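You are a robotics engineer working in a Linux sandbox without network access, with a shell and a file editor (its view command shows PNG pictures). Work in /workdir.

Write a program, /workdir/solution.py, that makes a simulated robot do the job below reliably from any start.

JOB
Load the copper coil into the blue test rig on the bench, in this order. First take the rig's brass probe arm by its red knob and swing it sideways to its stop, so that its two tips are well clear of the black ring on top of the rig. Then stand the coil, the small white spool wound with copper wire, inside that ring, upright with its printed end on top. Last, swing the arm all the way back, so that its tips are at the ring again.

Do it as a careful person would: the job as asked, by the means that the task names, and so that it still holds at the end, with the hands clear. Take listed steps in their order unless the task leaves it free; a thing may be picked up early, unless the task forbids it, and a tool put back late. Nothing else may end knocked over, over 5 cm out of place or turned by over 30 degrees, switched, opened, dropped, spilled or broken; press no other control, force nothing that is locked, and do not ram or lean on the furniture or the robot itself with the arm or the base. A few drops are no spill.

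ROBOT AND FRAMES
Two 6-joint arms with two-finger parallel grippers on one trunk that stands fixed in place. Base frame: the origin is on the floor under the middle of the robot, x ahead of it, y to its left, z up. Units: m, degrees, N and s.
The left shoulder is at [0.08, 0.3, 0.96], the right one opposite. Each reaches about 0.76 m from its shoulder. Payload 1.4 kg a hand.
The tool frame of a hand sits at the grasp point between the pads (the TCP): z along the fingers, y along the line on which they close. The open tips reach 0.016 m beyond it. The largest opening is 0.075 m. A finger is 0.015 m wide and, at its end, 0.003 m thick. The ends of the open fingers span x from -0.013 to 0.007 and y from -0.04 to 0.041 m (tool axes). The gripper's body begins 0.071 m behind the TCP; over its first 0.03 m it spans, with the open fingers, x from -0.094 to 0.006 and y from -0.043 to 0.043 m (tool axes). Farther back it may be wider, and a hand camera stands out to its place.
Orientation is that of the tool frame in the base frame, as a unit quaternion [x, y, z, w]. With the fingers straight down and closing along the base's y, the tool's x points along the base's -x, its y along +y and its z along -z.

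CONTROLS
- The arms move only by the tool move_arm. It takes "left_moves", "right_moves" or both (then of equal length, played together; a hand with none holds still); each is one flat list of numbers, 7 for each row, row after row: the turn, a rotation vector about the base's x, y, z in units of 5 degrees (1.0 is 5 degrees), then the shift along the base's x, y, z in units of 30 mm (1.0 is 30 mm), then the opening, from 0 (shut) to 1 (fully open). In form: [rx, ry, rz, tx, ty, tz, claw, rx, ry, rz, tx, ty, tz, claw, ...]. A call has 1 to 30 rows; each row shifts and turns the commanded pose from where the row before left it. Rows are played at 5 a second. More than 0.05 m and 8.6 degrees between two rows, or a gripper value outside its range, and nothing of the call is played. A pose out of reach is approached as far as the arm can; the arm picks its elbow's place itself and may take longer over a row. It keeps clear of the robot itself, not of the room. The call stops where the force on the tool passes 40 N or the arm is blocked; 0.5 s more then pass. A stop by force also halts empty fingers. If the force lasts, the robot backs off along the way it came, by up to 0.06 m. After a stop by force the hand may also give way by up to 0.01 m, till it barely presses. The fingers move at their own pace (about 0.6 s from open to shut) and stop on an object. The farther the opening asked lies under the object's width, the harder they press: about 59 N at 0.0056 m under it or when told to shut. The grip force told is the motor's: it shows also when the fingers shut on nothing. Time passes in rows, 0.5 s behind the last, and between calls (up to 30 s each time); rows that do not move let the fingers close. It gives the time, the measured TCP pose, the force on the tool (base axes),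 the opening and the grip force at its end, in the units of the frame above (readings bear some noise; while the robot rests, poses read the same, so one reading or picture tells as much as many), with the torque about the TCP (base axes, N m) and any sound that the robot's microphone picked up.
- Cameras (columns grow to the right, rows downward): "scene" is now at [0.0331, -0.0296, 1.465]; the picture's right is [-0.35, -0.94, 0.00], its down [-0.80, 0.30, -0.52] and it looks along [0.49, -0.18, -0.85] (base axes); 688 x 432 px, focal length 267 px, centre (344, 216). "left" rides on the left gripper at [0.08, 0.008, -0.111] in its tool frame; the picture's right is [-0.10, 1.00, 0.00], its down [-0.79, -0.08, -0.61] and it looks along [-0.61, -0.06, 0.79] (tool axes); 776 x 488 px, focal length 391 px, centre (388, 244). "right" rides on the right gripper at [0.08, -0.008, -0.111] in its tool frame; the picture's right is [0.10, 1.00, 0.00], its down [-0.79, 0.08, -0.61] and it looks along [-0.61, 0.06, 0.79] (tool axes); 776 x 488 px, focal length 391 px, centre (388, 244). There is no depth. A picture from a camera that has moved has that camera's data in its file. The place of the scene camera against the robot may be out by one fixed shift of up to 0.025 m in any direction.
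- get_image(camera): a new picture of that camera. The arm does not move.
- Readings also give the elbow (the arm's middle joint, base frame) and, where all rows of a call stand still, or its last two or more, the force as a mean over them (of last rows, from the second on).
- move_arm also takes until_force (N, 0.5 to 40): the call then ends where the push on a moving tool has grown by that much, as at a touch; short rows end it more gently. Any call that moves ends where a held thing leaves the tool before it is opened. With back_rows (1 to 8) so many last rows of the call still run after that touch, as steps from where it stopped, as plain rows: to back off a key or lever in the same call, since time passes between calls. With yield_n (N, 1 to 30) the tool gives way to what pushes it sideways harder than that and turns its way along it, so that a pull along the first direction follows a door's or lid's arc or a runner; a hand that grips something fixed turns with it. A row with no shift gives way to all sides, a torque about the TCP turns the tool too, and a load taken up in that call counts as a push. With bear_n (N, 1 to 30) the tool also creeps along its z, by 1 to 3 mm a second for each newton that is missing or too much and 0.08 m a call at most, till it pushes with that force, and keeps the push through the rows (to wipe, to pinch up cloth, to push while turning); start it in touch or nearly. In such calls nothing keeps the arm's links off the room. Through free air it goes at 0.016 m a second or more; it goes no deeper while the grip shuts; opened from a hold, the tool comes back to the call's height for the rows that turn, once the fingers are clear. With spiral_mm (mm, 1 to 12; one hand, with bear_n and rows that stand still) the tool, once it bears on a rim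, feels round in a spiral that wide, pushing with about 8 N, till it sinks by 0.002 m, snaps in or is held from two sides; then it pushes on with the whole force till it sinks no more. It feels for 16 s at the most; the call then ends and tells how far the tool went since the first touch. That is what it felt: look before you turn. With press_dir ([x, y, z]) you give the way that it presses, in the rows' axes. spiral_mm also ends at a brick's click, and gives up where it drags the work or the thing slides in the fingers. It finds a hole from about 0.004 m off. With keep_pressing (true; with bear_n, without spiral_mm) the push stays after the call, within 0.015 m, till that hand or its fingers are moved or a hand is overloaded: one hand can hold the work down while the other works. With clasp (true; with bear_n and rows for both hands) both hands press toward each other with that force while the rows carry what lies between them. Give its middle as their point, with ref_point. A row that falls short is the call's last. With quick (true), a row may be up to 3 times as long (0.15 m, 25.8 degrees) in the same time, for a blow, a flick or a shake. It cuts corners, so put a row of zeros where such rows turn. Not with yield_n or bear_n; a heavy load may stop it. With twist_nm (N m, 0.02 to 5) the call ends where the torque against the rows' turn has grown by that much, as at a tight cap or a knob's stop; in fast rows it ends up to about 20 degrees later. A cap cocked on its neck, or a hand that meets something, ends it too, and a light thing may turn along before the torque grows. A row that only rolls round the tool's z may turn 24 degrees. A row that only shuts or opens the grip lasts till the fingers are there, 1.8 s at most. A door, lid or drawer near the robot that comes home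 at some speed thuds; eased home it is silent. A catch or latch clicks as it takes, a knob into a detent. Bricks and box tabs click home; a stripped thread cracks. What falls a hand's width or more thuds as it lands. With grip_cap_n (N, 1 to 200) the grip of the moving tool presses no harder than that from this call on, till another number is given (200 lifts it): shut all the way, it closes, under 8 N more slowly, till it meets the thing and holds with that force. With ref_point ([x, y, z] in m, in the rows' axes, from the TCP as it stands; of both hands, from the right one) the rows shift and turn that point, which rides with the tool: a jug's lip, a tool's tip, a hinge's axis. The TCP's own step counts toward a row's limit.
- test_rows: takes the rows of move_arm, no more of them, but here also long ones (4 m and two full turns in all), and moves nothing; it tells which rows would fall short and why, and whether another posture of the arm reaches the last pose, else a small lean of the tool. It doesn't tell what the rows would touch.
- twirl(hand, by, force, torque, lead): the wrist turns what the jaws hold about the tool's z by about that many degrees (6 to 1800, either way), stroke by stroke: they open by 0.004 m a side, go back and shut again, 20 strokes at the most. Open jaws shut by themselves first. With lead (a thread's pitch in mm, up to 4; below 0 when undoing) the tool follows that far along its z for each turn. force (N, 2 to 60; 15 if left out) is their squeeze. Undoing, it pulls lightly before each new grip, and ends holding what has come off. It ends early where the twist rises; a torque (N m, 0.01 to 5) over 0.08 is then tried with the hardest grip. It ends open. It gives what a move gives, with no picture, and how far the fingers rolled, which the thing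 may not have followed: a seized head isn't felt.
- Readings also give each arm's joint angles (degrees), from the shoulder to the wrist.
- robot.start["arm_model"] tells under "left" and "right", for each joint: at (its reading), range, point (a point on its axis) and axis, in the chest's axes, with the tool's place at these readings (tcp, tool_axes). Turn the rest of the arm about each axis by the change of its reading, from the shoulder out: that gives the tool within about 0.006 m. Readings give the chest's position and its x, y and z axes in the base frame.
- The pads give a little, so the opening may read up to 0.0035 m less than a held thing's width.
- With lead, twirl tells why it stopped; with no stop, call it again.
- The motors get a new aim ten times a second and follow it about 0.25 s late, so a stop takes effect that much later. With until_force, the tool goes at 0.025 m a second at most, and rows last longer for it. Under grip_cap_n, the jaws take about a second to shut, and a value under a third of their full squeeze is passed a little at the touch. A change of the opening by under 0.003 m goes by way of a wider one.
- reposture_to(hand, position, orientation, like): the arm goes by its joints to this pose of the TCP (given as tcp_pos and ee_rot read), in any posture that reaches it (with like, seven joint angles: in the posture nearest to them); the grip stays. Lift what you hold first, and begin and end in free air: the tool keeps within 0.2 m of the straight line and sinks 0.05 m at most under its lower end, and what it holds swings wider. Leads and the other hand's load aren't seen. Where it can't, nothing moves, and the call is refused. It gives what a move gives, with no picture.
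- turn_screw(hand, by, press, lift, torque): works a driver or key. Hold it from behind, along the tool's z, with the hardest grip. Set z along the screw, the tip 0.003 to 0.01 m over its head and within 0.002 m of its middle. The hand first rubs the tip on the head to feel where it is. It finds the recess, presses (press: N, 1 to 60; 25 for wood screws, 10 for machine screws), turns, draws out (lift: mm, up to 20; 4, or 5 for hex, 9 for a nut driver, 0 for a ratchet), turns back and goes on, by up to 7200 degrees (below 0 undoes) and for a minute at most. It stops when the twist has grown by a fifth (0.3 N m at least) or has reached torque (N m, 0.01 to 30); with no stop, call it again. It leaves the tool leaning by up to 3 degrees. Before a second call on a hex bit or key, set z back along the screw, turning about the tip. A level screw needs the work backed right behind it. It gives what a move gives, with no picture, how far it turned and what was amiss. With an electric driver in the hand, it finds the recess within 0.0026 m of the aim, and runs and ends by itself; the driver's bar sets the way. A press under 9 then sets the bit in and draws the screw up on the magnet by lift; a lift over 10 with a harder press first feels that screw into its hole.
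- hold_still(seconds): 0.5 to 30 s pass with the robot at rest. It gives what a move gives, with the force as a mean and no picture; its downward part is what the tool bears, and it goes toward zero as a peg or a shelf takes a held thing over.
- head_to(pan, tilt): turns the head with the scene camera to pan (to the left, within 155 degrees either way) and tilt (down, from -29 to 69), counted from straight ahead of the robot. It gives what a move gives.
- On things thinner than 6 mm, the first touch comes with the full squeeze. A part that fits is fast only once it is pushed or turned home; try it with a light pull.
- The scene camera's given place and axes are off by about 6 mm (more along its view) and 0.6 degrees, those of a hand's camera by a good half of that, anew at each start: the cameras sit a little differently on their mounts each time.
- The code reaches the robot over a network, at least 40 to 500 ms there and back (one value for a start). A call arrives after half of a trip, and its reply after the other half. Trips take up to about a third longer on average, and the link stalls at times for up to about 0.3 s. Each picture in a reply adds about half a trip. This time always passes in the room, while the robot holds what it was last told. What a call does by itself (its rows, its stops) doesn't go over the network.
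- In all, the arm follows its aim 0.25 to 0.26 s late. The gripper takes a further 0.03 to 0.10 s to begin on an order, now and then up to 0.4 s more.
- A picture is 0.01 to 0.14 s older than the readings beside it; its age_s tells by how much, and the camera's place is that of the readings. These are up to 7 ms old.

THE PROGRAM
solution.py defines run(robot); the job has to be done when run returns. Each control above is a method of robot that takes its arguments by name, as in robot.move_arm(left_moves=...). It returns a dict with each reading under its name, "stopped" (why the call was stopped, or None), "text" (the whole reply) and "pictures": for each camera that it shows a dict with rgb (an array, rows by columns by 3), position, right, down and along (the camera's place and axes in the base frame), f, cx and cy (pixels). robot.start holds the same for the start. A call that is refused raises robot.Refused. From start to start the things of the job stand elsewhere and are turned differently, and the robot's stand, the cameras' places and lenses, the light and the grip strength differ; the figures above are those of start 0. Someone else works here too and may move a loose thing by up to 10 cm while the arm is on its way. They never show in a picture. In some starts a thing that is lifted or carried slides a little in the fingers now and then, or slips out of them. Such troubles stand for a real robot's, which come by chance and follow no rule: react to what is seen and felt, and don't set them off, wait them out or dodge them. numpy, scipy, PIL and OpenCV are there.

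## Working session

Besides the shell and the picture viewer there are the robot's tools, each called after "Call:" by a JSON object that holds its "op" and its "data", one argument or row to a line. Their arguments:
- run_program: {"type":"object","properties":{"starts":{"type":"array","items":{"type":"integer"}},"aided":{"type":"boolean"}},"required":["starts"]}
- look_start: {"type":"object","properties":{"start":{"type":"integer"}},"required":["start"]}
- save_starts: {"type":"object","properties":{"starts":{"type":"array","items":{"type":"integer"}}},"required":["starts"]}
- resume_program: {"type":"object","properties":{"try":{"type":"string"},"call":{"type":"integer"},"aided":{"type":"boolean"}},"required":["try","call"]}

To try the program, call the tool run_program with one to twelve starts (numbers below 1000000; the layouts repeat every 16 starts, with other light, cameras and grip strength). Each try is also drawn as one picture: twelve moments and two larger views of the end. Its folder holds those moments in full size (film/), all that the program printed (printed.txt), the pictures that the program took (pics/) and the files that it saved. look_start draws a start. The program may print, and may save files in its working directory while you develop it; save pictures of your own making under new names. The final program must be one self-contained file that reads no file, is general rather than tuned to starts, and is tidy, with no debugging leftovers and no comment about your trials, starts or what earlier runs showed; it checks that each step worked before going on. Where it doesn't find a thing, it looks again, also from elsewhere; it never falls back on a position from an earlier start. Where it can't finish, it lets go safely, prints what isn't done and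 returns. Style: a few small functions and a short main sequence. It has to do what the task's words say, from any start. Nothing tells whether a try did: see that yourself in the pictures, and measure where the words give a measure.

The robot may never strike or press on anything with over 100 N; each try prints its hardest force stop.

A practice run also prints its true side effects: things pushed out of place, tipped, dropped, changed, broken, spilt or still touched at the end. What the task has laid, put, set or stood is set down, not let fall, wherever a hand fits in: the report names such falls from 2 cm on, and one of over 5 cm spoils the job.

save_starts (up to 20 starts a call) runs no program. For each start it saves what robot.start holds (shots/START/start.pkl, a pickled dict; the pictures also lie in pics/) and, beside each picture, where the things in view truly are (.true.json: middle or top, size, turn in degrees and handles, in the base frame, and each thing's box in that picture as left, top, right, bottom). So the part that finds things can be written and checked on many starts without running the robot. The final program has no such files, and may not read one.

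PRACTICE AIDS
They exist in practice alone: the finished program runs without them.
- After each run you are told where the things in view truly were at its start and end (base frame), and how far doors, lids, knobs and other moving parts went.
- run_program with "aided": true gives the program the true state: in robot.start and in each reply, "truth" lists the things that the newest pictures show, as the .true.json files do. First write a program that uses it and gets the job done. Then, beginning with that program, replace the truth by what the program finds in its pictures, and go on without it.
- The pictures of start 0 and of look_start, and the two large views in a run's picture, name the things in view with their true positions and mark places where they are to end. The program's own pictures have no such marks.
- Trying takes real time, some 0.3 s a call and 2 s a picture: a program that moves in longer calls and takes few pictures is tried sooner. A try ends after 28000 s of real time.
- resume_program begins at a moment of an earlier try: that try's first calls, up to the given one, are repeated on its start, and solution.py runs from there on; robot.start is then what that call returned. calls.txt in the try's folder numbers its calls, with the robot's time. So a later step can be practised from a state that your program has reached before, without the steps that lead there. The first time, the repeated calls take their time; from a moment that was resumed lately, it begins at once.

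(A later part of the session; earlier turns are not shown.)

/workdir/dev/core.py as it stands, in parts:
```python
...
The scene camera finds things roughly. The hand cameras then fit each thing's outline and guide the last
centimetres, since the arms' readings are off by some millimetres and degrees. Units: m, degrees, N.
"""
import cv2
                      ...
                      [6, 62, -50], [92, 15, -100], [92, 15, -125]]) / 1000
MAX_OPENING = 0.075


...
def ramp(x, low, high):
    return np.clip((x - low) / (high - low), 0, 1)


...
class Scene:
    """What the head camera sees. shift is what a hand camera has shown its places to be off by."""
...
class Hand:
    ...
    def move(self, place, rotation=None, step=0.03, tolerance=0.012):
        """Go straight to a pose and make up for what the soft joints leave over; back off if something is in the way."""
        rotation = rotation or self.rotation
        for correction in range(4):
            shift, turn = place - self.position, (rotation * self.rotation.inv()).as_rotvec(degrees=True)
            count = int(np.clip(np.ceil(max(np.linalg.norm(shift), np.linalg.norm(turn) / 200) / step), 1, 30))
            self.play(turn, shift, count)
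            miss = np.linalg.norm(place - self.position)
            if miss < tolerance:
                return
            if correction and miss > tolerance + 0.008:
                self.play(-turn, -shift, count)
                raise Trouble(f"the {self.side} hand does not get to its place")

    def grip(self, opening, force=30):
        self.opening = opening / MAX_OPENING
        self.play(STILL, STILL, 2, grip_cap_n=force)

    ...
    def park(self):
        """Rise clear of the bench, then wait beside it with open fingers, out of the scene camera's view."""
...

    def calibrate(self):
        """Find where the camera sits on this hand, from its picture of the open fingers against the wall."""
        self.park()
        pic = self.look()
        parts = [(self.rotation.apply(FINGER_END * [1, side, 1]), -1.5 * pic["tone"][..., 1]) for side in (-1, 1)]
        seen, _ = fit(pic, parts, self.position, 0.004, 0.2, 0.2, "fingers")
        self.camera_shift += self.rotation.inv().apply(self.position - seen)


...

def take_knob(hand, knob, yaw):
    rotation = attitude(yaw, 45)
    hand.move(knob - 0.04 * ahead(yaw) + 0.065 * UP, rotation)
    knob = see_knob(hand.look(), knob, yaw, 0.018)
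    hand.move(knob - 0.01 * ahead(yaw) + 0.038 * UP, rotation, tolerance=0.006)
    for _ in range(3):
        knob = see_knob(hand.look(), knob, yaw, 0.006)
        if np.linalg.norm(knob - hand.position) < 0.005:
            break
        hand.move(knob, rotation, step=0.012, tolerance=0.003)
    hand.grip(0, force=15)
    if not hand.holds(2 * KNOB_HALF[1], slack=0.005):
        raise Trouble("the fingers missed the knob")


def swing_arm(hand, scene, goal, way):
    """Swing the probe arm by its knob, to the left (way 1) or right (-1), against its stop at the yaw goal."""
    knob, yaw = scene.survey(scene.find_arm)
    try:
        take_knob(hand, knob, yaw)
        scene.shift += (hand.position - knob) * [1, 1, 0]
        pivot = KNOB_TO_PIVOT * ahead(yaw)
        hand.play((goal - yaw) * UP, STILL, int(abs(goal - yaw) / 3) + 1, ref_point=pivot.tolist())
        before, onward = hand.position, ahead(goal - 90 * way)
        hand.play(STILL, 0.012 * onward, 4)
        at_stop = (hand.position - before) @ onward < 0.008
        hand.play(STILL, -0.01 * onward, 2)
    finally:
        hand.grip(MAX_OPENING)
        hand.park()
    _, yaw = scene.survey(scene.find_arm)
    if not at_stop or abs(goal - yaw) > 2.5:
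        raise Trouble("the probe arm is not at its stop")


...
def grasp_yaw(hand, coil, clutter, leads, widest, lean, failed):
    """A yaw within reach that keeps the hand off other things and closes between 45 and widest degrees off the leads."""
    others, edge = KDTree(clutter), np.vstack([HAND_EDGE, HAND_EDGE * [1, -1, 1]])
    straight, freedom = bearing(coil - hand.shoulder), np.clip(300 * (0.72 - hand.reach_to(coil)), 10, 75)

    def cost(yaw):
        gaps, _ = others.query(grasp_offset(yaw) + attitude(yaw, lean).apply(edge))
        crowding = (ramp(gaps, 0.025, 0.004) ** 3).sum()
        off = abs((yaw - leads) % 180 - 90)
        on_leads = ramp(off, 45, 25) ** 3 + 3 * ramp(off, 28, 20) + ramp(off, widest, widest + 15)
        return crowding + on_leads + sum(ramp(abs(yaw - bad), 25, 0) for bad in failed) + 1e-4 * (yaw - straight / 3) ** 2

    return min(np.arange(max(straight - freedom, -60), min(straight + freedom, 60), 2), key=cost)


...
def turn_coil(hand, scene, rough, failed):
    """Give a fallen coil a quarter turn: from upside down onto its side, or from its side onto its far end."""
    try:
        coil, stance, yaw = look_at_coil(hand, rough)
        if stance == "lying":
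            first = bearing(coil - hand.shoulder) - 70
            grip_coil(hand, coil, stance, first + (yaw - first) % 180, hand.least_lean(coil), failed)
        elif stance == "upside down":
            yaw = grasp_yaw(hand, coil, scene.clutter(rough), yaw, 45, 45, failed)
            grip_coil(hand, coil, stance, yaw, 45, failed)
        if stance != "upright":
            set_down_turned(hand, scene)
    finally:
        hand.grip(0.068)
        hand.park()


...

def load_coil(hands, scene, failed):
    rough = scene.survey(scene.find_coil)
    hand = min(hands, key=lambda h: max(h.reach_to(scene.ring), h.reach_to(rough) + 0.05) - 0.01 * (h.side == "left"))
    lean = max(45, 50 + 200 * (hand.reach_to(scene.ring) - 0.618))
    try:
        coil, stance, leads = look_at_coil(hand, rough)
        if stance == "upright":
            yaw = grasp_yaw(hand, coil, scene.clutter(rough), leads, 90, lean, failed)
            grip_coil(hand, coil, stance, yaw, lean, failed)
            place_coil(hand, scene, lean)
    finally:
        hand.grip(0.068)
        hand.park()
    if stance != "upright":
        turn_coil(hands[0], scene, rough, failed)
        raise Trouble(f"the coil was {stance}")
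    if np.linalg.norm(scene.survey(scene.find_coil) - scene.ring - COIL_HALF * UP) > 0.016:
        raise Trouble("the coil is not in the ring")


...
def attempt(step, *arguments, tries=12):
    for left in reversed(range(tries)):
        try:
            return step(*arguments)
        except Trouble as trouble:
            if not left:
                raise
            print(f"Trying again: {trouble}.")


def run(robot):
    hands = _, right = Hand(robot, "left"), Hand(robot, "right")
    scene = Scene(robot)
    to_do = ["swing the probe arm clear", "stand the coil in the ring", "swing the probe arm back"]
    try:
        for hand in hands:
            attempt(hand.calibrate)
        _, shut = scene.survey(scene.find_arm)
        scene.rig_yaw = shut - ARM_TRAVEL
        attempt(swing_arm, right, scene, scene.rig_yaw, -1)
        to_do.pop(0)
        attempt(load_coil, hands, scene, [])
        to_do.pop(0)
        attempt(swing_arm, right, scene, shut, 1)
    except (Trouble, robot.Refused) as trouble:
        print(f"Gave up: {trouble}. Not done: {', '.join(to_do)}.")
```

View /tmp/o.png

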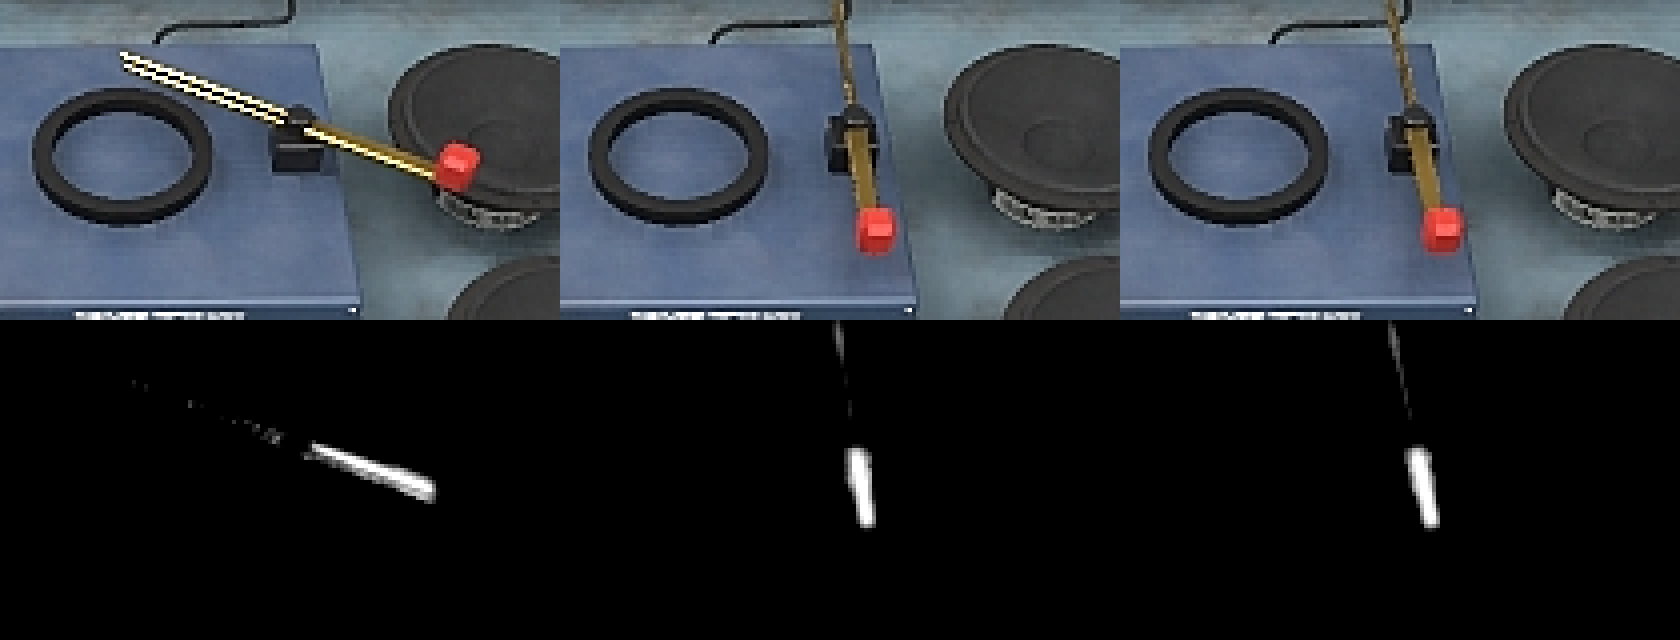

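```bash
cd /workdir; cp dev/core.py dev/core_v4.py; python - <<'E'
s=open('dev/core.py').read()
def rep(a,b,n=1):
    global s
    assert s.count(a)==n,(a,s.count(a)); s=s.replace(a,b)
rep('''centimetres, since the arms' readings are off by some millimetres and degrees. Units: m, degrees, N.
''','''centimetres, since the arms' readings are off by some millimetres and degrees. A step that fails begins again
with a new look, and a coil that has fallen over is first turned back onto its blank end. Units: m, degrees, N.
''')
rep("if not at_stop or abs(goal - yaw) > 2.5:","if not at_stop or way * (goal - yaw) > 4:")
rep("MAX_OPENING = 0.075\n","MAX_OPENING, COIL_OPENING = 0.075, 0.068\n")
rep('''        hand.grip(0.068)
        hand.park()
''','''        hand.let_go(COIL_OPENING)
''',2)
rep('''        hand.grip(MAX_OPENING)
        hand.park()
''','''        hand.let_go(MAX_OPENING)
''')
rep('''    def calibrate(self):''','''    def let_go(self, opening):
        self.grip(opening)
        self.park()

    def calibrate(self):''')
rep('"""Go straight to a pose and make up for what the soft joints leave over; back off if something is in the way."""',
    '"""Go straight to a pose and make up for what the soft joints leave over; back off if it is not reached."""')
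rep('"""A yaw within reach that keeps the hand off other things and closes between 45 and widest degrees off the leads."""',
    '"""A yaw within reach, unlike those that failed, clear of clutter and closing 45 to widest degrees off the leads."""'.replace("A yaw within reach, unlike those that failed, clear of clutter and closing","A reachable yaw, unlike the failed ones, clear of clutter and closing"))
rep('''        return crowding + on_leads + sum(ramp(abs(yaw - bad), 25, 0) for bad in failed) + 1e-4 * (yaw - straight / 3) ** 2
''','''        repeating = sum(ramp(abs(yaw - bad), 25, 0) for bad in failed)
        return crowding + on_leads + repeating + 1e-4 * (yaw - straight / 3) ** 2
''')
rep('''def take_knob(hand, knob, yaw):
''','''def take_knob(hand, knob, yaw):
    """Come down on the knob from behind, along the arm, and grip its two sides."""
''')
rep('''def load_coil(hands, scene, failed):
''','''def load_coil(hands, scene, failed):
    """Stand the coil in the ring with the hand that reaches best; failed collects the yaws of grips that missed."""
''')
rep('''    for left in reversed(range(tries)):''','''    for remaining in reversed(range(tries)):''')
rep('''            if not left:''','''            if not remaining:''')
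rep('''    hands = _, right = Hand(robot, "left"), Hand(robot, "right")
    scene = Scene(robot)
''','''    left, right, scene = Hand(robot, "left"), Hand(robot, "right"), Scene(robot)
''')
rep('''        for hand in hands:
            attempt(hand.calibrate)
''','''        attempt(left.calibrate)
        attempt(right.calibrate)
''')
rep("attempt(load_coil, hands, scene, [])","attempt(load_coil, (left, right), scene, [])")
open('dev/core.py','w').write(s)
E
awk 'length>120{print FILENAME": "FNR": "length}' dev/core.py; cp dev/core.py solution.py; python -c "import solution"; sed -n '/^class Hand/,$p' solution.py | sed -n '20,75p'; wc -l solution.py
```

```text
    def least_lean(self, place):
        """The farther and higher a place is, the more the fingers have to lean forward to point at it."""
        return np.clip(25 + 140 * (self.reach_to(place) - 0.49) + 80 * (place[2] - BENCH_Z - COIL_HALF), 25, 52)

    def play(self, turn, shift, count, **options):
        """Turn (a rotation vector) and shift the hand in so many even rows."""
        row = [*(turn / (5 * count)), *(shift / (0.03 * count)), self.opening]
        self.reading = self.robot.move_arm(**{self.side + "_moves": [float(x) for x in row] * count}, **options)
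        if self.reading["stopped"]:
            raise Trouble(f"the {self.side} hand was stopped: {self.reading['stopped']}")

    def move(self, place, rotation=None, step=0.03, tolerance=0.012):
        """Go straight to a pose and make up for what the soft joints leave over; back off if it is not reached."""
        rotation = rotation or self.rotation
        for correction in range(4):
            shift, turn = place - self.position, (rotation * self.rotation.inv()).as_rotvec(degrees=True)
            count = int(np.clip(np.ceil(max(np.linalg.norm(shift), np.linalg.norm(turn) / 200) / step), 1, 30))
            self.play(turn, shift, count)
            miss = np.linalg.norm(place - self.position)
            if miss < tolerance:
                return
            if correction and miss > tolerance + 0.008:
                self.play(-turn, -shift, count)
                raise Trouble(f"the {self.side} hand does not get to its place")

    def grip(self, opening, force=30):
        self.opening = opening / MAX_OPENING
        self.play(STILL, STILL, 2, grip_cap_n=force)

    def look(self):
        return take_picture(self.robot, self.side, self.rotation.apply(self.camera_shift))

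    def park(self):
        """Rise clear of the bench, then wait beside it with open fingers, out of the scene camera's view."""
        yaw = bearing(self.rotation.apply([0, 1, 0])) - 90
        lean = np.degrees(np.arcsin(self.rotation.apply(UP) @ ahead(yaw)))
        rise = max(1.03 - self.position[2], 0)
        self.move(self.position + rise * (UP - 0.2 * ahead(yaw)), attitude(yaw, max(lean, 15)), tolerance=0.1)
        self.opening = 1.0
        self.move(np.array([0.33, 1.2 * self.shoulder[1], 1.12]), attitude(0, 50), tolerance=0.02)

    def let_go(self, opening):
        self.grip(opening)
        self.park()

    def calibrate(self):
        """Find where the camera sits on this hand, from its picture of the open fingers against the wall."""
        self.park()
        pic = self.look()
        parts = [(self.rotation.apply(FINGER_END * [1, side, 1]), -1.5 * pic["tone"][..., 1]) for side in (-1, 1)]
        seen, _ = fit(pic, parts, self.position, 0.004, 0.2, 0.2, "fingers")
        self.camera_shift += self.rotation.inv().apply(self.position - seen)


# ---------------------------------------------------------------- the probe arm
585 solution.py
```

Call:
{"op": "run_program", "data": {
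  "starts": [2000,2001,2002,2003,2004,2005,2006,2007,2008,2009,2010,2011]
}}

```text
start 2000: the program ran to its end; ended at 200 s after 100 calls; force stops 0; side effects: none; picture: runs/020_start2000/film.png
truly, at the start (base frame, m): driver test rig contact arm middle [0.527, -0.15, 0.969], turned to 60.0 degrees (shut 0.0, open 60.0); inductor coil middle [0.366, 0.086, 0.874], turned 83.0 degrees; driver test rig cradle top [0.55, 0.0, 0.935], turned -90.0 degrees; coil winder crank middle [0.34, -0.515, 0.956], turned to 0.0 degrees (shut 0.0, open 360.0); capacitor middle [0.33, 0.26, 0.874], turned -90.0 degrees; capacitor middle [0.33, 0.355, 0.872], turned -90.0 degrees; coil winder reset button middle [0.371, -0.435, 0.89], slid to -0.0 (shut 0.0, open 0.004); coil winder chuck middle [0.435, -0.49, 0.995], turned to 0.0 degrees (shut 0.0, open 360.0); power resistor middle [0.33, 0.45, 0.867], turned -90.0 degrees; component meter power switch middle [0.508, 0.322, 0.895], turned to -25.0 degrees (shut -25.0, open 25.0); woofer middle [0.39, -0.26, 0.895], turned -90.0 degrees; sleeved lead middle [0.33, 0.609, 0.865], turned -90.0 degrees; sleeved lead middle [0.37, 0.609, 0.865], turned -90.0 degrees; coil winder supply spool middle [0.6, -0.49, 0.943], turned to 0.0 degrees (shut 0.0, open 360.0); driver test rig sweep button middle [0.421, -0.07, 0.893], slid to -0.0 (shut 0.0, open 0.004); crossover drawer middle [0.454, -0.66, 0.73], slid to 0.0 (shut 0.0, open 0.38)
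truly, at the end (base frame, m): driver test rig contact arm middle [0.527, -0.15, 0.969], turned to 60.0 degrees (shut 0.0, open 60.0); inductor coil middle [0.552, 0.0, 0.949], turned 10.0 degrees; driver test rig cradle top [0.55, 0.0, 0.935], turned -90.0 degrees; coil winder chuck middle [0.435, -0.49, 0.995], turned to 0.0 degrees (shut 0.0, open 360.0); coil winder crank middle [0.34, -0.515, 0.956], turned to 0.0 degrees (shut 0.0, open 360.0); woofer middle [0.39, -0.26, 0.895], turned -90.0 degrees; coil winder reset button middle [0.371, -0.435, 0.89], slid to -0.0 (shut 0.0, open 0.004); capacitor middle [0.33, 0.355, 0.872], turned -90.0 degrees; capacitor middle [0.33, 0.26, 0.874], turned -90.0 degrees; power resistor middle [0.33, 0.45, 0.867], turned -90.0 degrees; component meter range dial middle [0.51, 0.38, 0.9], turned to 0.0 degrees (shut 0.0, open 120.0); component meter power switch middle [0.508, 0.322, 0.895], turned to -25.0 degrees (shut -25.0, open 25.0); coil winder supply spool middle [0.6, -0.49, 0.943], turned to 0.0 degrees (shut 0.0, open 360.0); woofer middle [0.59, -0.26, 0.895], turned -90.0 degrees; driver test rig power switch middle [0.418, -0.11, 0.888], turned to -25.0 degrees (shut -25.0, open 25.0); sleeved lead middle [0.33, 0.609, 0.865], turned -90.0 degrees
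truly, parts that move: driver test rig contact arm turns from 0 (shut) to 60 (open) degrees: 60 at the start, -0 to 60 on the way, 60 at the end; coil winder crank turns from 0 (shut) to 360 (open) degrees: 0 at the start, 0 to 0 on the way, 0 at the end; coil winder reset button slides from 0 (shut) to 4 (open) mm: -0 at the start, -0 to -0 on the way, -0 at the end; coil winder chuck turns from 0 (shut) to 360 (open) degrees: 0 at the start, 0 to 0 on the way, 0 at the end; component meter power switch turns from -25 (shut) to 25 (open) degrees: -25 at the start, -25 to -25 on the way, -25 at the end; coil winder supply spool turns from 0 (shut) to 360 (open) degrees: 0 at the start, 0 to 0 on the way, 0 at the end; driver test rig sweep button slides from 0 (shut) to 4 (open) mm: -0 at the start, -0 to -0 on the way, -0 at the end; crossover drawer slides from 0 (shut) to 380 (open) mm: 0 at the start, 0 to 0 on the way, 0 at the end
Trying again: the left hand was stopped: stopped in row 6 (left hand): the held thing left the tool; the commanded pose is now the measured one.

start 2001: the program ran to its end; ended at 161 s after 91 calls; force stops 0; side effects: none; picture: runs/020_start2001/film.png
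truly, at the start (base frame, m): driver test rig contact arm middle [0.577, -0.2, 0.969], turned to 60.0 degrees (shut 0.0, open 60.0); inductor coil middle [0.448, 0.016, 0.874], turned -66.0 degrees; driver test rig cradle top [0.6, -0.05, 0.935], turned -90.0 degrees; capacitor middle [0.38, 0.305, 0.872], turned -90.0 degrees; capacitor middle [0.38, 0.21, 0.874], turned -90.0 degrees; coil winder crank middle [0.39, -0.565, 0.956], turned to 0.0 degrees (shut 0.0, open 360.0); power resistor middle [0.38, 0.4, 0.867], turned -90.0 degrees; coil winder reset button middle [0.421, -0.485, 0.89], slid to -0.0 (shut 0.0, open 0.004); coil winder chuck middle [0.485, -0.54, 0.995], turned to 0.0 degrees (shut 0.0, open 360.0); woofer middle [0.44, -0.31, 0.895], turned -90.0 degrees; component meter power switch middle [0.558, 0.272, 0.895], turned to -25.0 degrees (shut -25.0, open 25.0); component meter range dial middle [0.56, 0.33, 0.9], turned to 0.0 degrees (shut 0.0, open 120.0); sleeved lead middle [0.38, 0.559, 0.865], turned -90.0 degrees; sleeved lead middle [0.42, 0.559, 0.865], turned -90.0 degrees; driver test rig power switch middle [0.468, -0.16, 0.888], turned to -25.0 degrees (shut -25.0, open 25.0); coil winder supply spool middle [0.65, -0.54, 0.943], turned to 0.0 degrees (shut 0.0, open 360.0)
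truly, at the end (base frame, m): driver test rig contact arm middle [0.577, -0.2, 0.969], turned to 60.0 degrees (shut 0.0, open 60.0); inductor coil middle [0.6, -0.051, 0.949], turned -108.0 degrees; driver test rig cradle top [0.6, -0.05, 0.935], turned -90.0 degrees; woofer middle [0.44, -0.31, 0.895], turned -90.0 degrees; capacitor middle [0.38, 0.305, 0.872], turned -90.0 degrees; power resistor middle [0.38, 0.4, 0.867], turned -90.0 degrees; coil winder chuck middle [0.485, -0.54, 0.995], turned to 0.0 degrees (shut 0.0, open 360.0); coil winder crank middle [0.39, -0.565, 0.956], turned to 0.0 degrees (shut 0.0, open 360.0); coil winder reset button middle [0.421, -0.485, 0.89], slid to -0.0 (shut 0.0, open 0.004); capacitor middle [0.38, 0.21, 0.874], turned -90.0 degrees; component meter range dial middle [0.56, 0.33, 0.9], turned to 0.0 degrees (shut 0.0, open 120.0); sleeved lead middle [0.38, 0.559, 0.865], turned -90.0 degrees; component meter power switch middle [0.558, 0.272, 0.895], turned to -25.0 degrees (shut -25.0, open 25.0); sleeved lead middle [0.42, 0.559, 0.865], turned -90.0 degrees; driver test rig power switch middle [0.468, -0.16, 0.888], turned to -25.0 degrees (shut -25.0, open 25.0); driver test rig sweep button middle [0.471, -0.12, 0.893], slid to -0.0 (shut 0.0, open 0.004)
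truly, parts that move: driver test rig contact arm turns from 0 (shut) to 60 (open) degrees: 60 at the start, -0 to 60 on the way, 60 at the end; coil winder crank turns from 0 (shut) to 360 (open) degrees: 0 at the start, 0 to 0 on the way, 0 at the end; coil winder reset button slides from 0 (shut) to 4 (open) mm: -0 at the start, -0 to -0 on the way, -0 at the end; coil winder chuck turns from 0 (shut) to 360 (open) degrees: 0 at the start, 0 to 0 on the way, 0 at the end; component meter power switch turns from -25 (shut) to 25 (open) degrees: -25 at the start, -25 to -25 on the way, -25 at the end; component meter range dial turns from 0 (shut) to 120 (open) degrees: 0 at the start, 0 to 0 on the way, 0 at the end; driver test rig power switch turns from -25 (shut) to 25 (open) degrees: -25 at the start, -25 to -25 on the way, -25 at the end; coil winder supply spool turns from 0 (shut) to 360 (open) degrees: 0 at the start, 0 to 0 on the way, 0 at the end
Trying again: the hand camera does not see the coil.

start 2002: the program ran to its end; ended at 131 s after 84 calls; force stops 0; side effects: none; picture: runs/020_start2002/film.png
truly, at the start (base frame, m): driver test rig contact arm middle [0.577, -0.15, 0.969], turned to 60.0 degrees (shut 0.0, open 60.0); inductor coil middle [0.444, 0.003, 0.874], turned -117.0 degrees; driver test rig cradle top [0.6, 0.0, 0.935], turned -90.0 degrees; capacitor middle [0.38, 0.26, 0.874], turned -90.0 degrees; capacitor middle [0.38, 0.355, 0.872], turned -90.0 degrees; power resistor middle [0.38, 0.45, 0.867], turned -90.0 degrees; coil winder crank middle [0.39, -0.515, 0.956], turned to 0.0 degrees (shut 0.0, open 360.0); woofer middle [0.44, -0.26, 0.895], turned -90.0 degrees; coil winder chuck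 middle [0.485, -0.49, 0.995], turned to 0.0 degrees (shut 0.0, open 360.0); component meter power switch middle [0.558, 0.322, 0.895], turned to -25.0 degrees (shut -25.0, open 25.0); component meter range dial middle [0.56, 0.38, 0.9], turned to 0.0 degrees (shut 0.0, open 120.0); driver test rig power switch middle [0.468, -0.11, 0.888], turned to -25.0 degrees (shut -25.0, open 25.0); sleeved lead middle [0.38, 0.609, 0.865], turned -90.0 degrees; sleeved lead middle [0.42, 0.609, 0.865], turned -90.0 degrees; driver test rig sweep button middle [0.471, -0.07, 0.893], slid to -0.0 (shut 0.0, open 0.004); woofer middle [0.64, -0.26, 0.895], turned -90.0 degrees
truly, at the end (base frame, m): driver test rig contact arm middle [0.577, -0.15, 0.969], turned to 60.0 degrees (shut 0.0, open 60.0); inductor coil middle [0.597, 0.001, 0.949], turned -156.0 degrees; driver test rig cradle top [0.6, 0.0, 0.935], turned -90.0 degrees; coil winder crank middle [0.39, -0.515, 0.956], turned to 0.0 degrees (shut 0.0, open 360.0); coil winder chuck middle [0.485, -0.49, 0.995], turned to 0.0 degrees (shut 0.0, open 360.0); coil winder reset button middle [0.421, -0.435, 0.89], slid to -0.0 (shut 0.0, open 0.004); woofer middle [0.44, -0.26, 0.895], turned -90.0 degrees; capacitor middle [0.38, 0.355, 0.872], turned -90.0 degrees; capacitor middle [0.38, 0.26, 0.874], turned -90.0 degrees; power resistor middle [0.38, 0.45, 0.867], turned -90.0 degrees; component meter range dial middle [0.56, 0.38, 0.9], turned to 0.0 degrees (shut 0.0, open 120.0); component meter power switch middle [0.558, 0.322, 0.895], turned to -25.0 degrees (shut -25.0, open 25.0); driver test rig power switch middle [0.468, -0.11, 0.888], turned to -25.0 degrees (shut -25.0, open 25.0); sleeved lead middle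 [0.38, 0.609, 0.865], turned -90.0 degrees; sleeved lead middle [0.42, 0.609, 0.865], turned -90.0 degrees; coil winder supply spool middle [0.65, -0.49, 0.943], turned to 0.0 degrees (shut 0.0, open 360.0)
truly, parts that move: driver test rig contact arm turns from 0 (shut) to 60 (open) degrees: 60 at the start, -0 to 60 on the way, 60 at the end; coil winder crank turns from 0 (shut) to 360 (open) degrees: 0 at the start, 0 to 0 on the way, 0 at the end; coil winder chuck turns from 0 (shut) to 360 (open) degrees: 0 at the start, 0 to 0 on the way, 0 at the end; component meter power switch turns from -25 (shut) to 25 (open) degrees: -25 at the start, -25 to -25 on the way, -25 at the end; component meter range dial turns from 0 (shut) to 120 (open) degrees: 0 at the start, 0 to 0 on the way, 0 at the end; driver test rig power switch turns from -25 (shut) to 25 (open) degrees: -25 at the start, -25 to -25 on the way, -25 at the end; driver test rig sweep button slides from 0 (shut) to 4 (open) mm: -0 at the start, -0 to -0 on the way, -0 at the end; coil winder supply spool turns from 0 (shut) to 360 (open) degrees: 0 at the start, 0 to 0 on the way, 0 at the end

start 2003: the program ran to its end; ended at 236 s after 115 calls; force stops 0; side effects: none; picture: runs/020_start2003/film.png
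truly, at the start (base frame, m): driver test rig contact arm middle [0.577, -0.15, 0.969], turned to 60.0 degrees (shut 0.0, open 60.0); inductor coil middle [0.394, -0.046, 0.874], turned -31.0 degrees; driver test rig cradle top [0.6, 0.0, 0.935], turned -90.0 degrees; capacitor middle [0.38, 0.26, 0.874], turned -90.0 degrees; capacitor middle [0.38, 0.355, 0.872], turned -90.0 degrees; power resistor middle [0.38, 0.45, 0.867], turned -90.0 degrees; woofer middle [0.44, -0.26, 0.895], turned -90.0 degrees; coil winder crank middle [0.39, -0.515, 0.956], turned to 0.0 degrees (shut 0.0, open 360.0); coil winder chuck middle [0.485, -0.49, 0.995], turned to 0.0 degrees (shut 0.0, open 360.0); component meter power switch middle [0.558, 0.322, 0.895], turned to -25.0 degrees (shut -25.0, open 25.0); component meter range dial middle [0.56, 0.38, 0.9], turned to 0.0 degrees (shut 0.0, open 120.0); driver test rig power switch middle [0.468, -0.11, 0.888], turned to -25.0 degrees (shut -25.0, open 25.0); driver test rig sweep button middle [0.471, -0.07, 0.893], slid to -0.0 (shut 0.0, open 0.004); woofer middle [0.64, -0.26, 0.895], turned -90.0 degrees; coil winder supply spool middle [0.65, -0.49, 0.943], turned to 0.0 degrees (shut 0.0, open 360.0); crossover drawer middle [0.504, -0.66, 0.73], slid to 0.0 (shut 0.0, open 0.38)
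truly, at the end (base frame, m): driver test rig contact arm middle [0.577, -0.15, 0.969], turned to 60.0 degrees (shut 0.0, open 60.0); inductor coil middle [0.599, -0.002, 0.949], turned -49.0 degrees; driver test rig cradle top [0.6, 0.0, 0.935], turned -90.0 degrees; coil winder crank middle [0.39, -0.515, 0.956], turned to 0.0 degrees (shut 0.0, open 360.0); coil winder chuck middle [0.485, -0.49, 0.995], turned to 0.0 degrees (shut 0.0, open 360.0); capacitor middle [0.38, 0.355, 0.872], turned -90.0 degrees; coil winder reset button middle [0.421, -0.435, 0.89], slid to -0.0 (shut 0.0, open 0.004); woofer middle [0.44, -0.26, 0.895], turned -90.0 degrees; capacitor middle [0.38, 0.26, 0.874], turned -90.0 degrees; power resistor middle [0.38, 0.45, 0.867], turned -90.0 degrees; component meter range dial middle [0.56, 0.38, 0.9], turned to 0.0 degrees (shut 0.0, open 120.0); component meter power switch middle [0.558, 0.322, 0.895], turned to -25.0 degrees (shut -25.0, open 25.0); sleeved lead middle [0.38, 0.609, 0.865], turned -90.0 degrees; sleeved lead middle [0.42, 0.609, 0.865], turned -90.0 degrees; driver test rig power switch middle [0.468, -0.11, 0.888], turned to -25.0 degrees (shut -25.0, open 25.0); woofer middle [0.64, -0.26, 0.895], turned -90.0 degrees
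truly, parts that move: driver test rig contact arm turns from 0 (shut) to 60 (open) degrees: 60 at the start, -0 to 60 on the way, 60 at the end; coil winder crank turns from 0 (shut) to 360 (open) degrees: 0 at the start, 0 to 0 on the way, 0 at the end; coil winder chuck turns from 0 (shut) to 360 (open) degrees: 0 at the start, 0 to 0 on the way, 0 at the end; component meter power switch turns from -25 (shut) to 25 (open) degrees: -25 at the start, -25 to -25 on the way, -25 at the end; component meter range dial turns from 0 (shut) to 120 (open) degrees: 0 at the start, 0 to 0 on the way, 0 at the end; driver test rig power switch turns from -25 (shut) to 25 (open) degrees: -25 at the start, -25 to -25 on the way, -25 at the end; driver test rig sweep button slides from 0 (shut) to 4 (open) mm: -0 at the start, -0 to -0 on the way, -0 at the end; coil winder supply spool turns from 0 (shut) to 360 (open) degrees: 0 at the start, 0 to 0 on the way, 0 at the end
Trying again: the left hand does not get to its place.

start 2004: the program ran to its end; ended at 133 s after 80 calls; force stops 0; side effects: none; picture: runs/020_start2004/film.png
truly, at the start (base frame, m): driver test rig contact arm middle [0.577, -0.15, 0.969], turned to 60.0 degrees (shut 0.0, open 60.0); inductor coil middle [0.426, -0.056, 0.874], turned -175.0 degrees; driver test rig cradle top [0.6, 0.0, 0.935], turned -90.0 degrees; capacitor middle [0.38, 0.26, 0.874], turned -90.0 degrees; capacitor middle [0.38, 0.355, 0.872], turned -90.0 degrees; power resistor middle [0.38, 0.45, 0.867], turned -90.0 degrees; coil winder crank middle [0.39, -0.515, 0.956], turned to 0.0 degrees (shut 0.0, open 360.0); woofer middle [0.44, -0.26, 0.895], turned -90.0 degrees; coil winder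 chuck middle [0.485, -0.49, 0.995], turned to 0.0 degrees (shut 0.0, open 360.0); component meter power switch middle [0.558, 0.322, 0.895], turned to -25.0 degrees (shut -25.0, open 25.0); component meter range dial middle [0.56, 0.38, 0.9], turned to 0.0 degrees (shut 0.0, open 120.0); driver test rig power switch middle [0.468, -0.11, 0.888], turned to -25.0 degrees (shut -25.0, open 25.0); sleeved lead middle [0.38, 0.609, 0.865], turned -90.0 degrees; sleeved lead middle [0.42, 0.609, 0.865], turned -90.0 degrees; driver test rig sweep button middle [0.471, -0.07, 0.893], slid to -0.0 (shut 0.0, open 0.004); woofer middle [0.64, -0.26, 0.895], turned -90.0 degrees
truly, at the end (base frame, m): driver test rig contact arm middle [0.577, -0.15, 0.969], turned to 60.0 degrees (shut 0.0, open 60.0); inductor coil middle [0.6, -0.002, 0.949], turned 168.0 degrees; driver test rig cradle top [0.6, 0.0, 0.935], turned -90.0 degrees; coil winder crank middle [0.39, -0.515, 0.956], turned to 0.0 degrees (shut 0.0, open 360.0); coil winder chuck middle [0.485, -0.49, 0.995], turned to 0.0 degrees (shut 0.0, open 360.0); coil winder reset button middle [0.421, -0.435, 0.89], slid to -0.0 (shut 0.0, open 0.004); woofer middle [0.44, -0.26, 0.895], turned -90.0 degrees; capacitor middle [0.38, 0.355, 0.872], turned -90.0 degrees; capacitor middle [0.38, 0.26, 0.874], turned -90.0 degrees; power resistor middle [0.38, 0.45, 0.867], turned -90.0 degrees; component meter range dial middle [0.56, 0.38, 0.9], turned to 0.0 degrees (shut 0.0, open 120.0); component meter power switch middle [0.558, 0.322, 0.895], turned to -25.0 degrees (shut -25.0, open 25.0); driver test rig power switch middle [0.468, -0.11, 0.888], turned to -25.0 degrees (shut -25.0, open 25.0); sleeved lead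 middle [0.38, 0.609, 0.865], turned -90.0 degrees; sleeved lead middle [0.42, 0.609, 0.865], turned -90.0 degrees; woofer middle [0.64, -0.26, 0.895], turned -90.0 degrees
truly, parts that move: driver test rig contact arm turns from 0 (shut) to 60 (open) degrees: 60 at the start, -0 to 60 on the way, 60 at the end; coil winder crank turns from 0 (shut) to 360 (open) degrees: 0 at the start, 0 to 0 on the way, 0 at the end; coil winder chuck turns from 0 (shut) to 360 (open) degrees: 0 at the start, 0 to 0 on the way, 0 at the end; component meter power switch turns from -25 (shut) to 25 (open) degrees: -25 at the start, -25 to -25 on the way, -25 at the end; component meter range dial turns from 0 (shut) to 120 (open) degrees: 0 at the start, 0 to 0 on the way, 0 at the end; driver test rig power switch turns from -25 (shut) to 25 (open) degrees: -25 at the start, -25 to -25 on the way, -25 at the end; driver test rig sweep button slides from 0 (shut) to 4 (open) mm: -0 at the start, -0 to -0 on the way, -0 at the end; coil winder supply spool turns from 0 (shut) to 360 (open) degrees: 0 at the start, 0 to 0 on the way, 0 at the end

start 2005: the program ran to its end; ended at 151 s after 78 calls; force stops 0; side effects: none; picture: runs/020_start2005/film.png
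truly, at the start (base frame, m): driver test rig contact arm middle [0.527, -0.2, 0.969], turned to 60.0 degrees (shut 0.0, open 60.0); inductor coil middle [0.372, -0.039, 0.874], turned 32.0 degrees; driver test rig cradle top [0.55, -0.05, 0.935], turned -90.0 degrees; capacitor middle [0.33, 0.305, 0.872], turned -90.0 degrees; component meter power switch middle [0.508, 0.272, 0.895], turned to -25.0 degrees (shut -25.0, open 25.0); capacitor middle [0.33, 0.21, 0.874], turned -90.0 degrees; power resistor middle [0.33, 0.4, 0.867], turned -90.0 degrees; coil winder crank middle [0.34, -0.565, 0.956], turned to 0.0 degrees (shut 0.0, open 360.0); coil winder reset button middle [0.371, -0.485, 0.89], slid to -0.0 (shut 0.0, open 0.004); coil winder chuck middle [0.435, -0.54, 0.995], turned to 0.0 degrees (shut 0.0, open 360.0); sleeved lead middle [0.37, 0.559, 0.865], turned -90.0 degrees; woofer middle [0.39, -0.31, 0.895], turned -90.0 degrees; jack drawer middle [0.454, 0.57, 0.73], slid to 0.0 (shut 0.0, open 0.38); component meter cord middle [0.746, 0.297, 0.869]; coil winder supply spool middle [0.6, -0.54, 0.943], turned to 0.0 degrees (shut 0.0, open 360.0); driver test rig power switch middle [0.418, -0.16, 0.888], turned to -25.0 degrees (shut -25.0, open 25.0)
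truly, at the end (base frame, m): driver test rig contact arm middle [0.527, -0.2, 0.969], turned to 60.0 degrees (shut 0.0, open 60.0); inductor coil middle [0.548, -0.05, 0.949], turned 34.0 degrees; driver test rig cradle top [0.55, -0.05, 0.935], turned -90.0 degrees; woofer middle [0.39, -0.31, 0.895], turned -90.0 degrees; coil winder chuck middle [0.435, -0.54, 0.995], turned to 0.0 degrees (shut 0.0, open 360.0); capacitor middle [0.33, 0.305, 0.872], turned -90.0 degrees; power resistor middle [0.33, 0.4, 0.867], turned -90.0 degrees; coil winder crank middle [0.34, -0.565, 0.956], turned to 0.0 degrees (shut 0.0, open 360.0); coil winder reset button middle [0.371, -0.485, 0.89], slid to -0.0 (shut 0.0, open 0.004); component meter range dial middle [0.51, 0.33, 0.9], turned to 0.0 degrees (shut 0.0, open 120.0); capacitor middle [0.33, 0.21, 0.874], turned -90.0 degrees; component meter power switch middle [0.508, 0.272, 0.895], turned to -25.0 degrees (shut -25.0, open 25.0); sleeved lead middle [0.33, 0.559, 0.865], turned -90.0 degrees; sleeved lead middle [0.37, 0.559, 0.865], turned -90.0 degrees; driver test rig power switch middle [0.418, -0.16, 0.888], turned to -25.0 degrees (shut -25.0, open 25.0); woofer middle [0.59, -0.31, 0.895], turned -90.0 degrees
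truly, parts that move: driver test rig contact arm turns from 0 (shut) to 60 (open) degrees: 60 at the start, -0 to 60 on the way, 60 at the end; component meter power switch turns from -25 (shut) to 25 (open) degrees: -25 at the start, -25 to -25 on the way, -25 at the end; coil winder crank turns from 0 (shut) to 360 (open) degrees: 0 at the start, 0 to 0 on the way, 0 at the end; coil winder reset button slides from 0 (shut) to 4 (open) mm: -0 at the start, -0 to -0 on the way, -0 at the end; coil winder chuck turns from 0 (shut) to 360 (open) degrees: 0 at the start, 0 to 0 on the way, 0 at the end; jack drawer slides from 0 (shut) to 380 (open) mm: 0 at the start, 0 to 0 on the way, 0 at the end; coil winder supply spool turns from 0 (shut) to 360 (open) degrees: 0 at the start, 0 to 0 on the way, 0 at the end; driver test rig power switch turns from -25 (shut) to 25 (open) degrees: -25 at the start, -25 to -25 on the way, -25 at the end

start 2006: the program ran to its end; ended at 128 s after 80 calls; force stops 0; side effects: none; picture: runs/020_start2006/film.png
truly, at the start (base frame, m): driver test rig contact arm middle [0.527, -0.2, 0.969], turned to 60.0 degrees (shut 0.0, open 60.0); inductor coil middle [0.38, -0.014, 0.874], turned 105.0 degrees; driver test rig cradle top [0.55, -0.05, 0.935], turned -90.0 degrees; capacitor middle [0.33, 0.305, 0.872], turned -90.0 degrees; coil winder crank middle [0.34, -0.565, 0.956], turned to 0.0 degrees (shut 0.0, open 360.0); capacitor middle [0.33, 0.21, 0.874], turned -90.0 degrees; power resistor middle [0.33, 0.4, 0.867], turned -90.0 degrees; coil winder reset button middle [0.371, -0.485, 0.89], slid to -0.0 (shut 0.0, open 0.004); coil winder chuck middle [0.435, -0.54, 0.995], turned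 to 0.0 degrees (shut 0.0, open 360.0); component meter range dial middle [0.51, 0.33, 0.9], turned to 0.0 degrees (shut 0.0, open 120.0); component meter power switch middle [0.508, 0.272, 0.895], turned to -25.0 degrees (shut -25.0, open 25.0); woofer middle [0.39, -0.31, 0.895], turned -90.0 degrees; sleeved lead middle [0.33, 0.559, 0.865], turned -90.0 degrees; sleeved lead middle [0.37, 0.559, 0.865], turned -90.0 degrees; driver test rig power switch middle [0.418, -0.16, 0.888], turned to -25.0 degrees (shut -25.0, open 25.0); coil winder supply spool middle [0.6, -0.54, 0.943], turned to 0.0 degrees (shut 0.0, open 360.0)
truly, at the end (base frame, m): driver test rig contact arm middle [0.527, -0.2, 0.969], turned to 60.0 degrees (shut 0.0, open 60.0); inductor coil middle [0.552, -0.051, 0.949], turned 143.0 degrees; driver test rig cradle top [0.55, -0.05, 0.935], turned -90.0 degrees; woofer middle [0.39, -0.31, 0.895], turned -90.0 degrees; capacitor middle [0.33, 0.305, 0.872], turned -90.0 degrees; power resistor middle [0.33, 0.4, 0.867], turned -90.0 degrees; coil winder chuck middle [0.435, -0.54, 0.995], turned to 0.0 degrees (shut 0.0, open 360.0); coil winder crank middle [0.34, -0.565, 0.956], turned to 0.0 degrees (shut 0.0, open 360.0); capacitor middle [0.33, 0.21, 0.874], turned -90.0 degrees; component meter range dial middle [0.51, 0.33, 0.9], turned to 0.0 degrees (shut 0.0, open 120.0); coil winder reset button middle [0.371, -0.485, 0.89], slid to -0.0 (shut 0.0, open 0.004); component meter power switch middle [0.508, 0.272, 0.895], turned to -25.0 degrees (shut -25.0, open 25.0); sleeved lead middle [0.33, 0.559, 0.865], turned -90.0 degrees; sleeved lead middle [0.37, 0.559, 0.865], turned -90.0 degrees; driver test rig power switch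 middle [0.418, -0.16, 0.888], turned to -25.0 degrees (shut -25.0, open 25.0); woofer middle [0.59, -0.31, 0.895], turned -90.0 degrees
truly, parts that move: driver test rig contact arm turns from 0 (shut) to 60 (open) degrees: 60 at the start, -0 to 60 on the way, 60 at the end; coil winder crank turns from 0 (shut) to 360 (open) degrees: 0 at the start, 0 to 0 on the way, 0 at the end; coil winder reset button slides from 0 (shut) to 4 (open) mm: -0 at the start, -0 to -0 on the way, -0 at the end; coil winder chuck turns from 0 (shut) to 360 (open) degrees: 0 at the start, 0 to 0 on the way, 0 at the end; component meter range dial turns from 0 (shut) to 120 (open) degrees: 0 at the start, 0 to 0 on the way, 0 at the end; component meter power switch turns from -25 (shut) to 25 (open) degrees: -25 at the start, -25 to -25 on the way, -25 at the end; driver test rig power switch turns from -25 (shut) to 25 (open) degrees: -25 at the start, -25 to -25 on the way, -25 at the end; coil winder supply spool turns from 0 (shut) to 360 (open) degrees: 0 at the start, 0 to 0 on the way, 0 at the end

start 2007: the program ran to its end; ended at 171 s after 97 calls; force stops 0; side effects: none; picture: runs/020_start2007/film.png
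truly, at the start (base frame, m): driver test rig contact arm middle [0.577, -0.05, 0.969], turned to 60.0 degrees (shut 0.0, open 60.0); inductor coil middle [0.373, 0.102, 0.874], turned -132.0 degrees; driver test rig cradle top [0.6, 0.1, 0.935], turned -90.0 degrees; capacitor middle [0.38, 0.36, 0.874], turned -90.0 degrees; coil winder crank middle [0.39, -0.415, 0.956], turned to 0.0 degrees (shut 0.0, open 360.0); capacitor middle [0.38, 0.455, 0.872], turned -90.0 degrees; woofer middle [0.44, -0.16, 0.895], turned -90.0 degrees; coil winder chuck middle [0.485, -0.39, 0.995], turned to 0.0 degrees (shut 0.0, open 360.0); power resistor middle [0.38, 0.55, 0.867], turned -90.0 degrees; driver test rig sweep button middle [0.471, 0.03, 0.893], slid to -0.0 (shut 0.0, open 0.004); driver test rig power switch middle [0.468, -0.01, 0.888], turned to -25.0 degrees (shut -25.0, open 25.0); hand tool drawer middle [0.504, 0.08, 0.73], slid to 0.0 (shut 0.0, open 0.38); empty bobbin middle [0.58, -0.53, 0.874], turned 0.0 degrees; coil winder supply spool middle [0.65, -0.39, 0.943], turned to 0.0 degrees (shut 0.0, open 360.0); crossover drawer middle [0.504, -0.56, 0.73], slid to 0.0 (shut 0.0, open 0.38); woofer middle [0.64, -0.16, 0.895], turned -90.0 degrees
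truly, at the end (base frame, m): driver test rig contact arm middle [0.577, -0.05, 0.969], turned to 60.0 degrees (shut 0.0, open 60.0); inductor coil middle [0.603, 0.1, 0.949], turned 167.0 degrees; driver test rig cradle top [0.6, 0.1, 0.935], turned -90.0 degrees; coil winder crank middle [0.39, -0.415, 0.956], turned to 0.0 degrees (shut 0.0, open 360.0); coil winder chuck middle [0.485, -0.39, 0.995], turned to 0.0 degrees (shut 0.0, open 360.0); capacitor middle [0.38, 0.36, 0.874], turned -90.0 degrees; coil winder reset button middle [0.421, -0.335, 0.89], slid to -0.0 (shut 0.0, open 0.004); capacitor middle [0.38, 0.455, 0.872], turned -90.0 degrees; woofer middle [0.44, -0.16, 0.895], turned -90.0 degrees; power resistor middle [0.38, 0.55, 0.867], turned -90.0 degrees; component meter power switch middle [0.558, 0.422, 0.895], turned to -25.0 degrees (shut -25.0, open 25.0); component meter range dial middle [0.56, 0.48, 0.9], turned to 0.0 degrees (shut 0.0, open 120.0); coil winder supply spool middle [0.65, -0.39, 0.943], turned to 0.0 degrees (shut 0.0, open 360.0); empty bobbin middle [0.58, -0.53, 0.874], turned 0.0 degrees; driver test rig sweep button middle [0.471, 0.03, 0.893], slid to -0.0 (shut 0.0, open 0.004); woofer middle [0.64, -0.16, 0.895], turned -90.0 degrees
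truly, parts that move: driver test rig contact arm turns from 0 (shut) to 60 (open) degrees: 60 at the start, -0 to 60 on the way, 60 at the end; coil winder crank turns from 0 (shut) to 360 (open) degrees: 0 at the start, 0 to 0 on the way, 0 at the end; coil winder chuck turns from 0 (shut) to 360 (open) degrees: 0 at the start, 0 to 0 on the way, 0 at the end; driver test rig sweep button slides from 0 (shut) to 4 (open) mm: -0 at the start, -0 to -0 on the way, -0 at the end; driver test rig power switch turns from -25 (shut) to 25 (open) degrees: -25 at the start, -25 to -25 on the way, -25 at the end; hand tool drawer slides from 0 (shut) to 380 (open) mm: 0 at the start, 0 to 0 on the way, 0 at the end; coil winder supply spool turns from 0 (shut) to 360 (open) degrees: 0 at the start, 0 to 0 on the way, 0 at the end; crossover drawer slides from 0 (shut) to 380 (open) mm: 0 at the start, 0 to 0 on the way, 0 at the end
Trying again: the left hand was stopped: stopped in row 6 (left hand): the held thing left the tool; the commanded pose is now the measured one.

start 2008: the program ran to its end; ended at 129 s after 77 calls; force stops 0; side effects: none; picture: runs/020_start2008/film.png
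truly, at the start (base frame, m): driver test rig contact arm middle [0.577, -0.15, 0.969], turned to 60.0 degrees (shut 0.0, open 60.0); inductor coil middle [0.426, 0.159, 0.874], turned 36.0 degrees; driver test rig cradle top [0.6, 0.0, 0.935], turned -90.0 degrees; capacitor middle [0.38, 0.26, 0.874], turned -90.0 degrees; capacitor middle [0.38, 0.355, 0.872], turned -90.0 degrees; power resistor middle [0.38, 0.45, 0.867], turned -90.0 degrees; coil winder crank middle [0.39, -0.515, 0.956], turned to 0.0 degrees (shut 0.0, open 360.0); woofer middle [0.44, -0.26, 0.895], turned -90.0 degrees; coil winder chuck middle [0.485, -0.49, 0.995], turned to 0.0 degrees (shut 0.0, open 360.0); component meter power switch middle [0.558, 0.322, 0.895], turned to -25.0 degrees (shut -25.0, open 25.0); sleeved lead middle [0.38, 0.609, 0.865], turned -90.0 degrees; driver test rig power switch middle [0.468, -0.11, 0.888], turned to -25.0 degrees (shut -25.0, open 25.0); sleeved lead middle [0.42, 0.609, 0.865], turned -90.0 degrees; driver test rig sweep button middle [0.471, -0.07, 0.893], slid to -0.0 (shut 0.0, open 0.004); woofer middle [0.64, -0.26, 0.895], turned -90.0 degrees; coil winder supply spool middle [0.65, -0.49, 0.943], turned to 0.0 degrees (shut 0.0, open 360.0)
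truly, at the end (base frame, m): driver test rig contact arm middle [0.577, -0.15, 0.969], turned to 60.0 degrees (shut 0.0, open 60.0); inductor coil middle [0.599, -0.001, 0.949], turned 25.0 degrees; driver test rig cradle top [0.6, 0.0, 0.935], turned -90.0 degrees; coil winder crank middle [0.39, -0.515, 0.956], turned to 0.0 degrees (shut 0.0, open 360.0); coil winder chuck middle [0.485, -0.49, 0.995], turned to 0.0 degrees (shut 0.0, open 360.0); capacitor middle [0.38, 0.355, 0.872], turned -90.0 degrees; coil winder reset button middle [0.421, -0.435, 0.89], slid to -0.0 (shut 0.0, open 0.004); woofer middle [0.44, -0.26, 0.895], turned -90.0 degrees; capacitor middle [0.38, 0.26, 0.874], turned -90.0 degrees; power resistor middle [0.38, 0.45, 0.867], turned -90.0 degrees; component meter range dial middle [0.56, 0.38, 0.9], turned to 0.0 degrees (shut 0.0, open 120.0); component meter power switch middle [0.558, 0.322, 0.895], turned to -25.0 degrees (shut -25.0, open 25.0); sleeved lead middle [0.38, 0.609, 0.865], turned -90.0 degrees; sleeved lead middle [0.42, 0.609, 0.865], turned -90.0 degrees; driver test rig power switch middle [0.468, -0.11, 0.888], turned to -25.0 degrees (shut -25.0, open 25.0); coil winder supply spool middle [0.65, -0.49, 0.943], turned to 0.0 degrees (shut 0.0, open 360.0)
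truly, parts that move: driver test rig contact arm turns from 0 (shut) to 60 (open) degrees: 60 at the start, -0 to 60 on the way, 60 at the end; coil winder crank turns from 0 (shut) to 360 (open) degrees: 0 at the start, 0 to 0 on the way, 0 at the end; coil winder chuck turns from 0 (shut) to 360 (open) degrees: 0 at the start, 0 to 0 on the way, 0 at the end; component meter power switch turns from -25 (shut) to 25 (open) degrees: -25 at the start, -25 to -25 on the way, -25 at the end; driver test rig power switch turns from -25 (shut) to 25 (open) degrees: -25 at the start, -25 to -25 on the way, -25 at the end; driver test rig sweep button slides from 0 (shut) to 4 (open) mm: -0 at the start, -0 to -0 on the way, -0 at the end; coil winder supply spool turns from 0 (shut) to 360 (open) degrees: 0 at the start, 0 to 0 on the way, 0 at the end; component meter range dial turns from 0 (shut) to 120 (open) degrees: 0 at the start, 0 to 0 on the way, 0 at the end

start 2009: the program ran to its end; ended at 317 s after 157 calls; force stops 0; side effects: test woofer was pushed out of place; picture: runs/020_start2009/film.png
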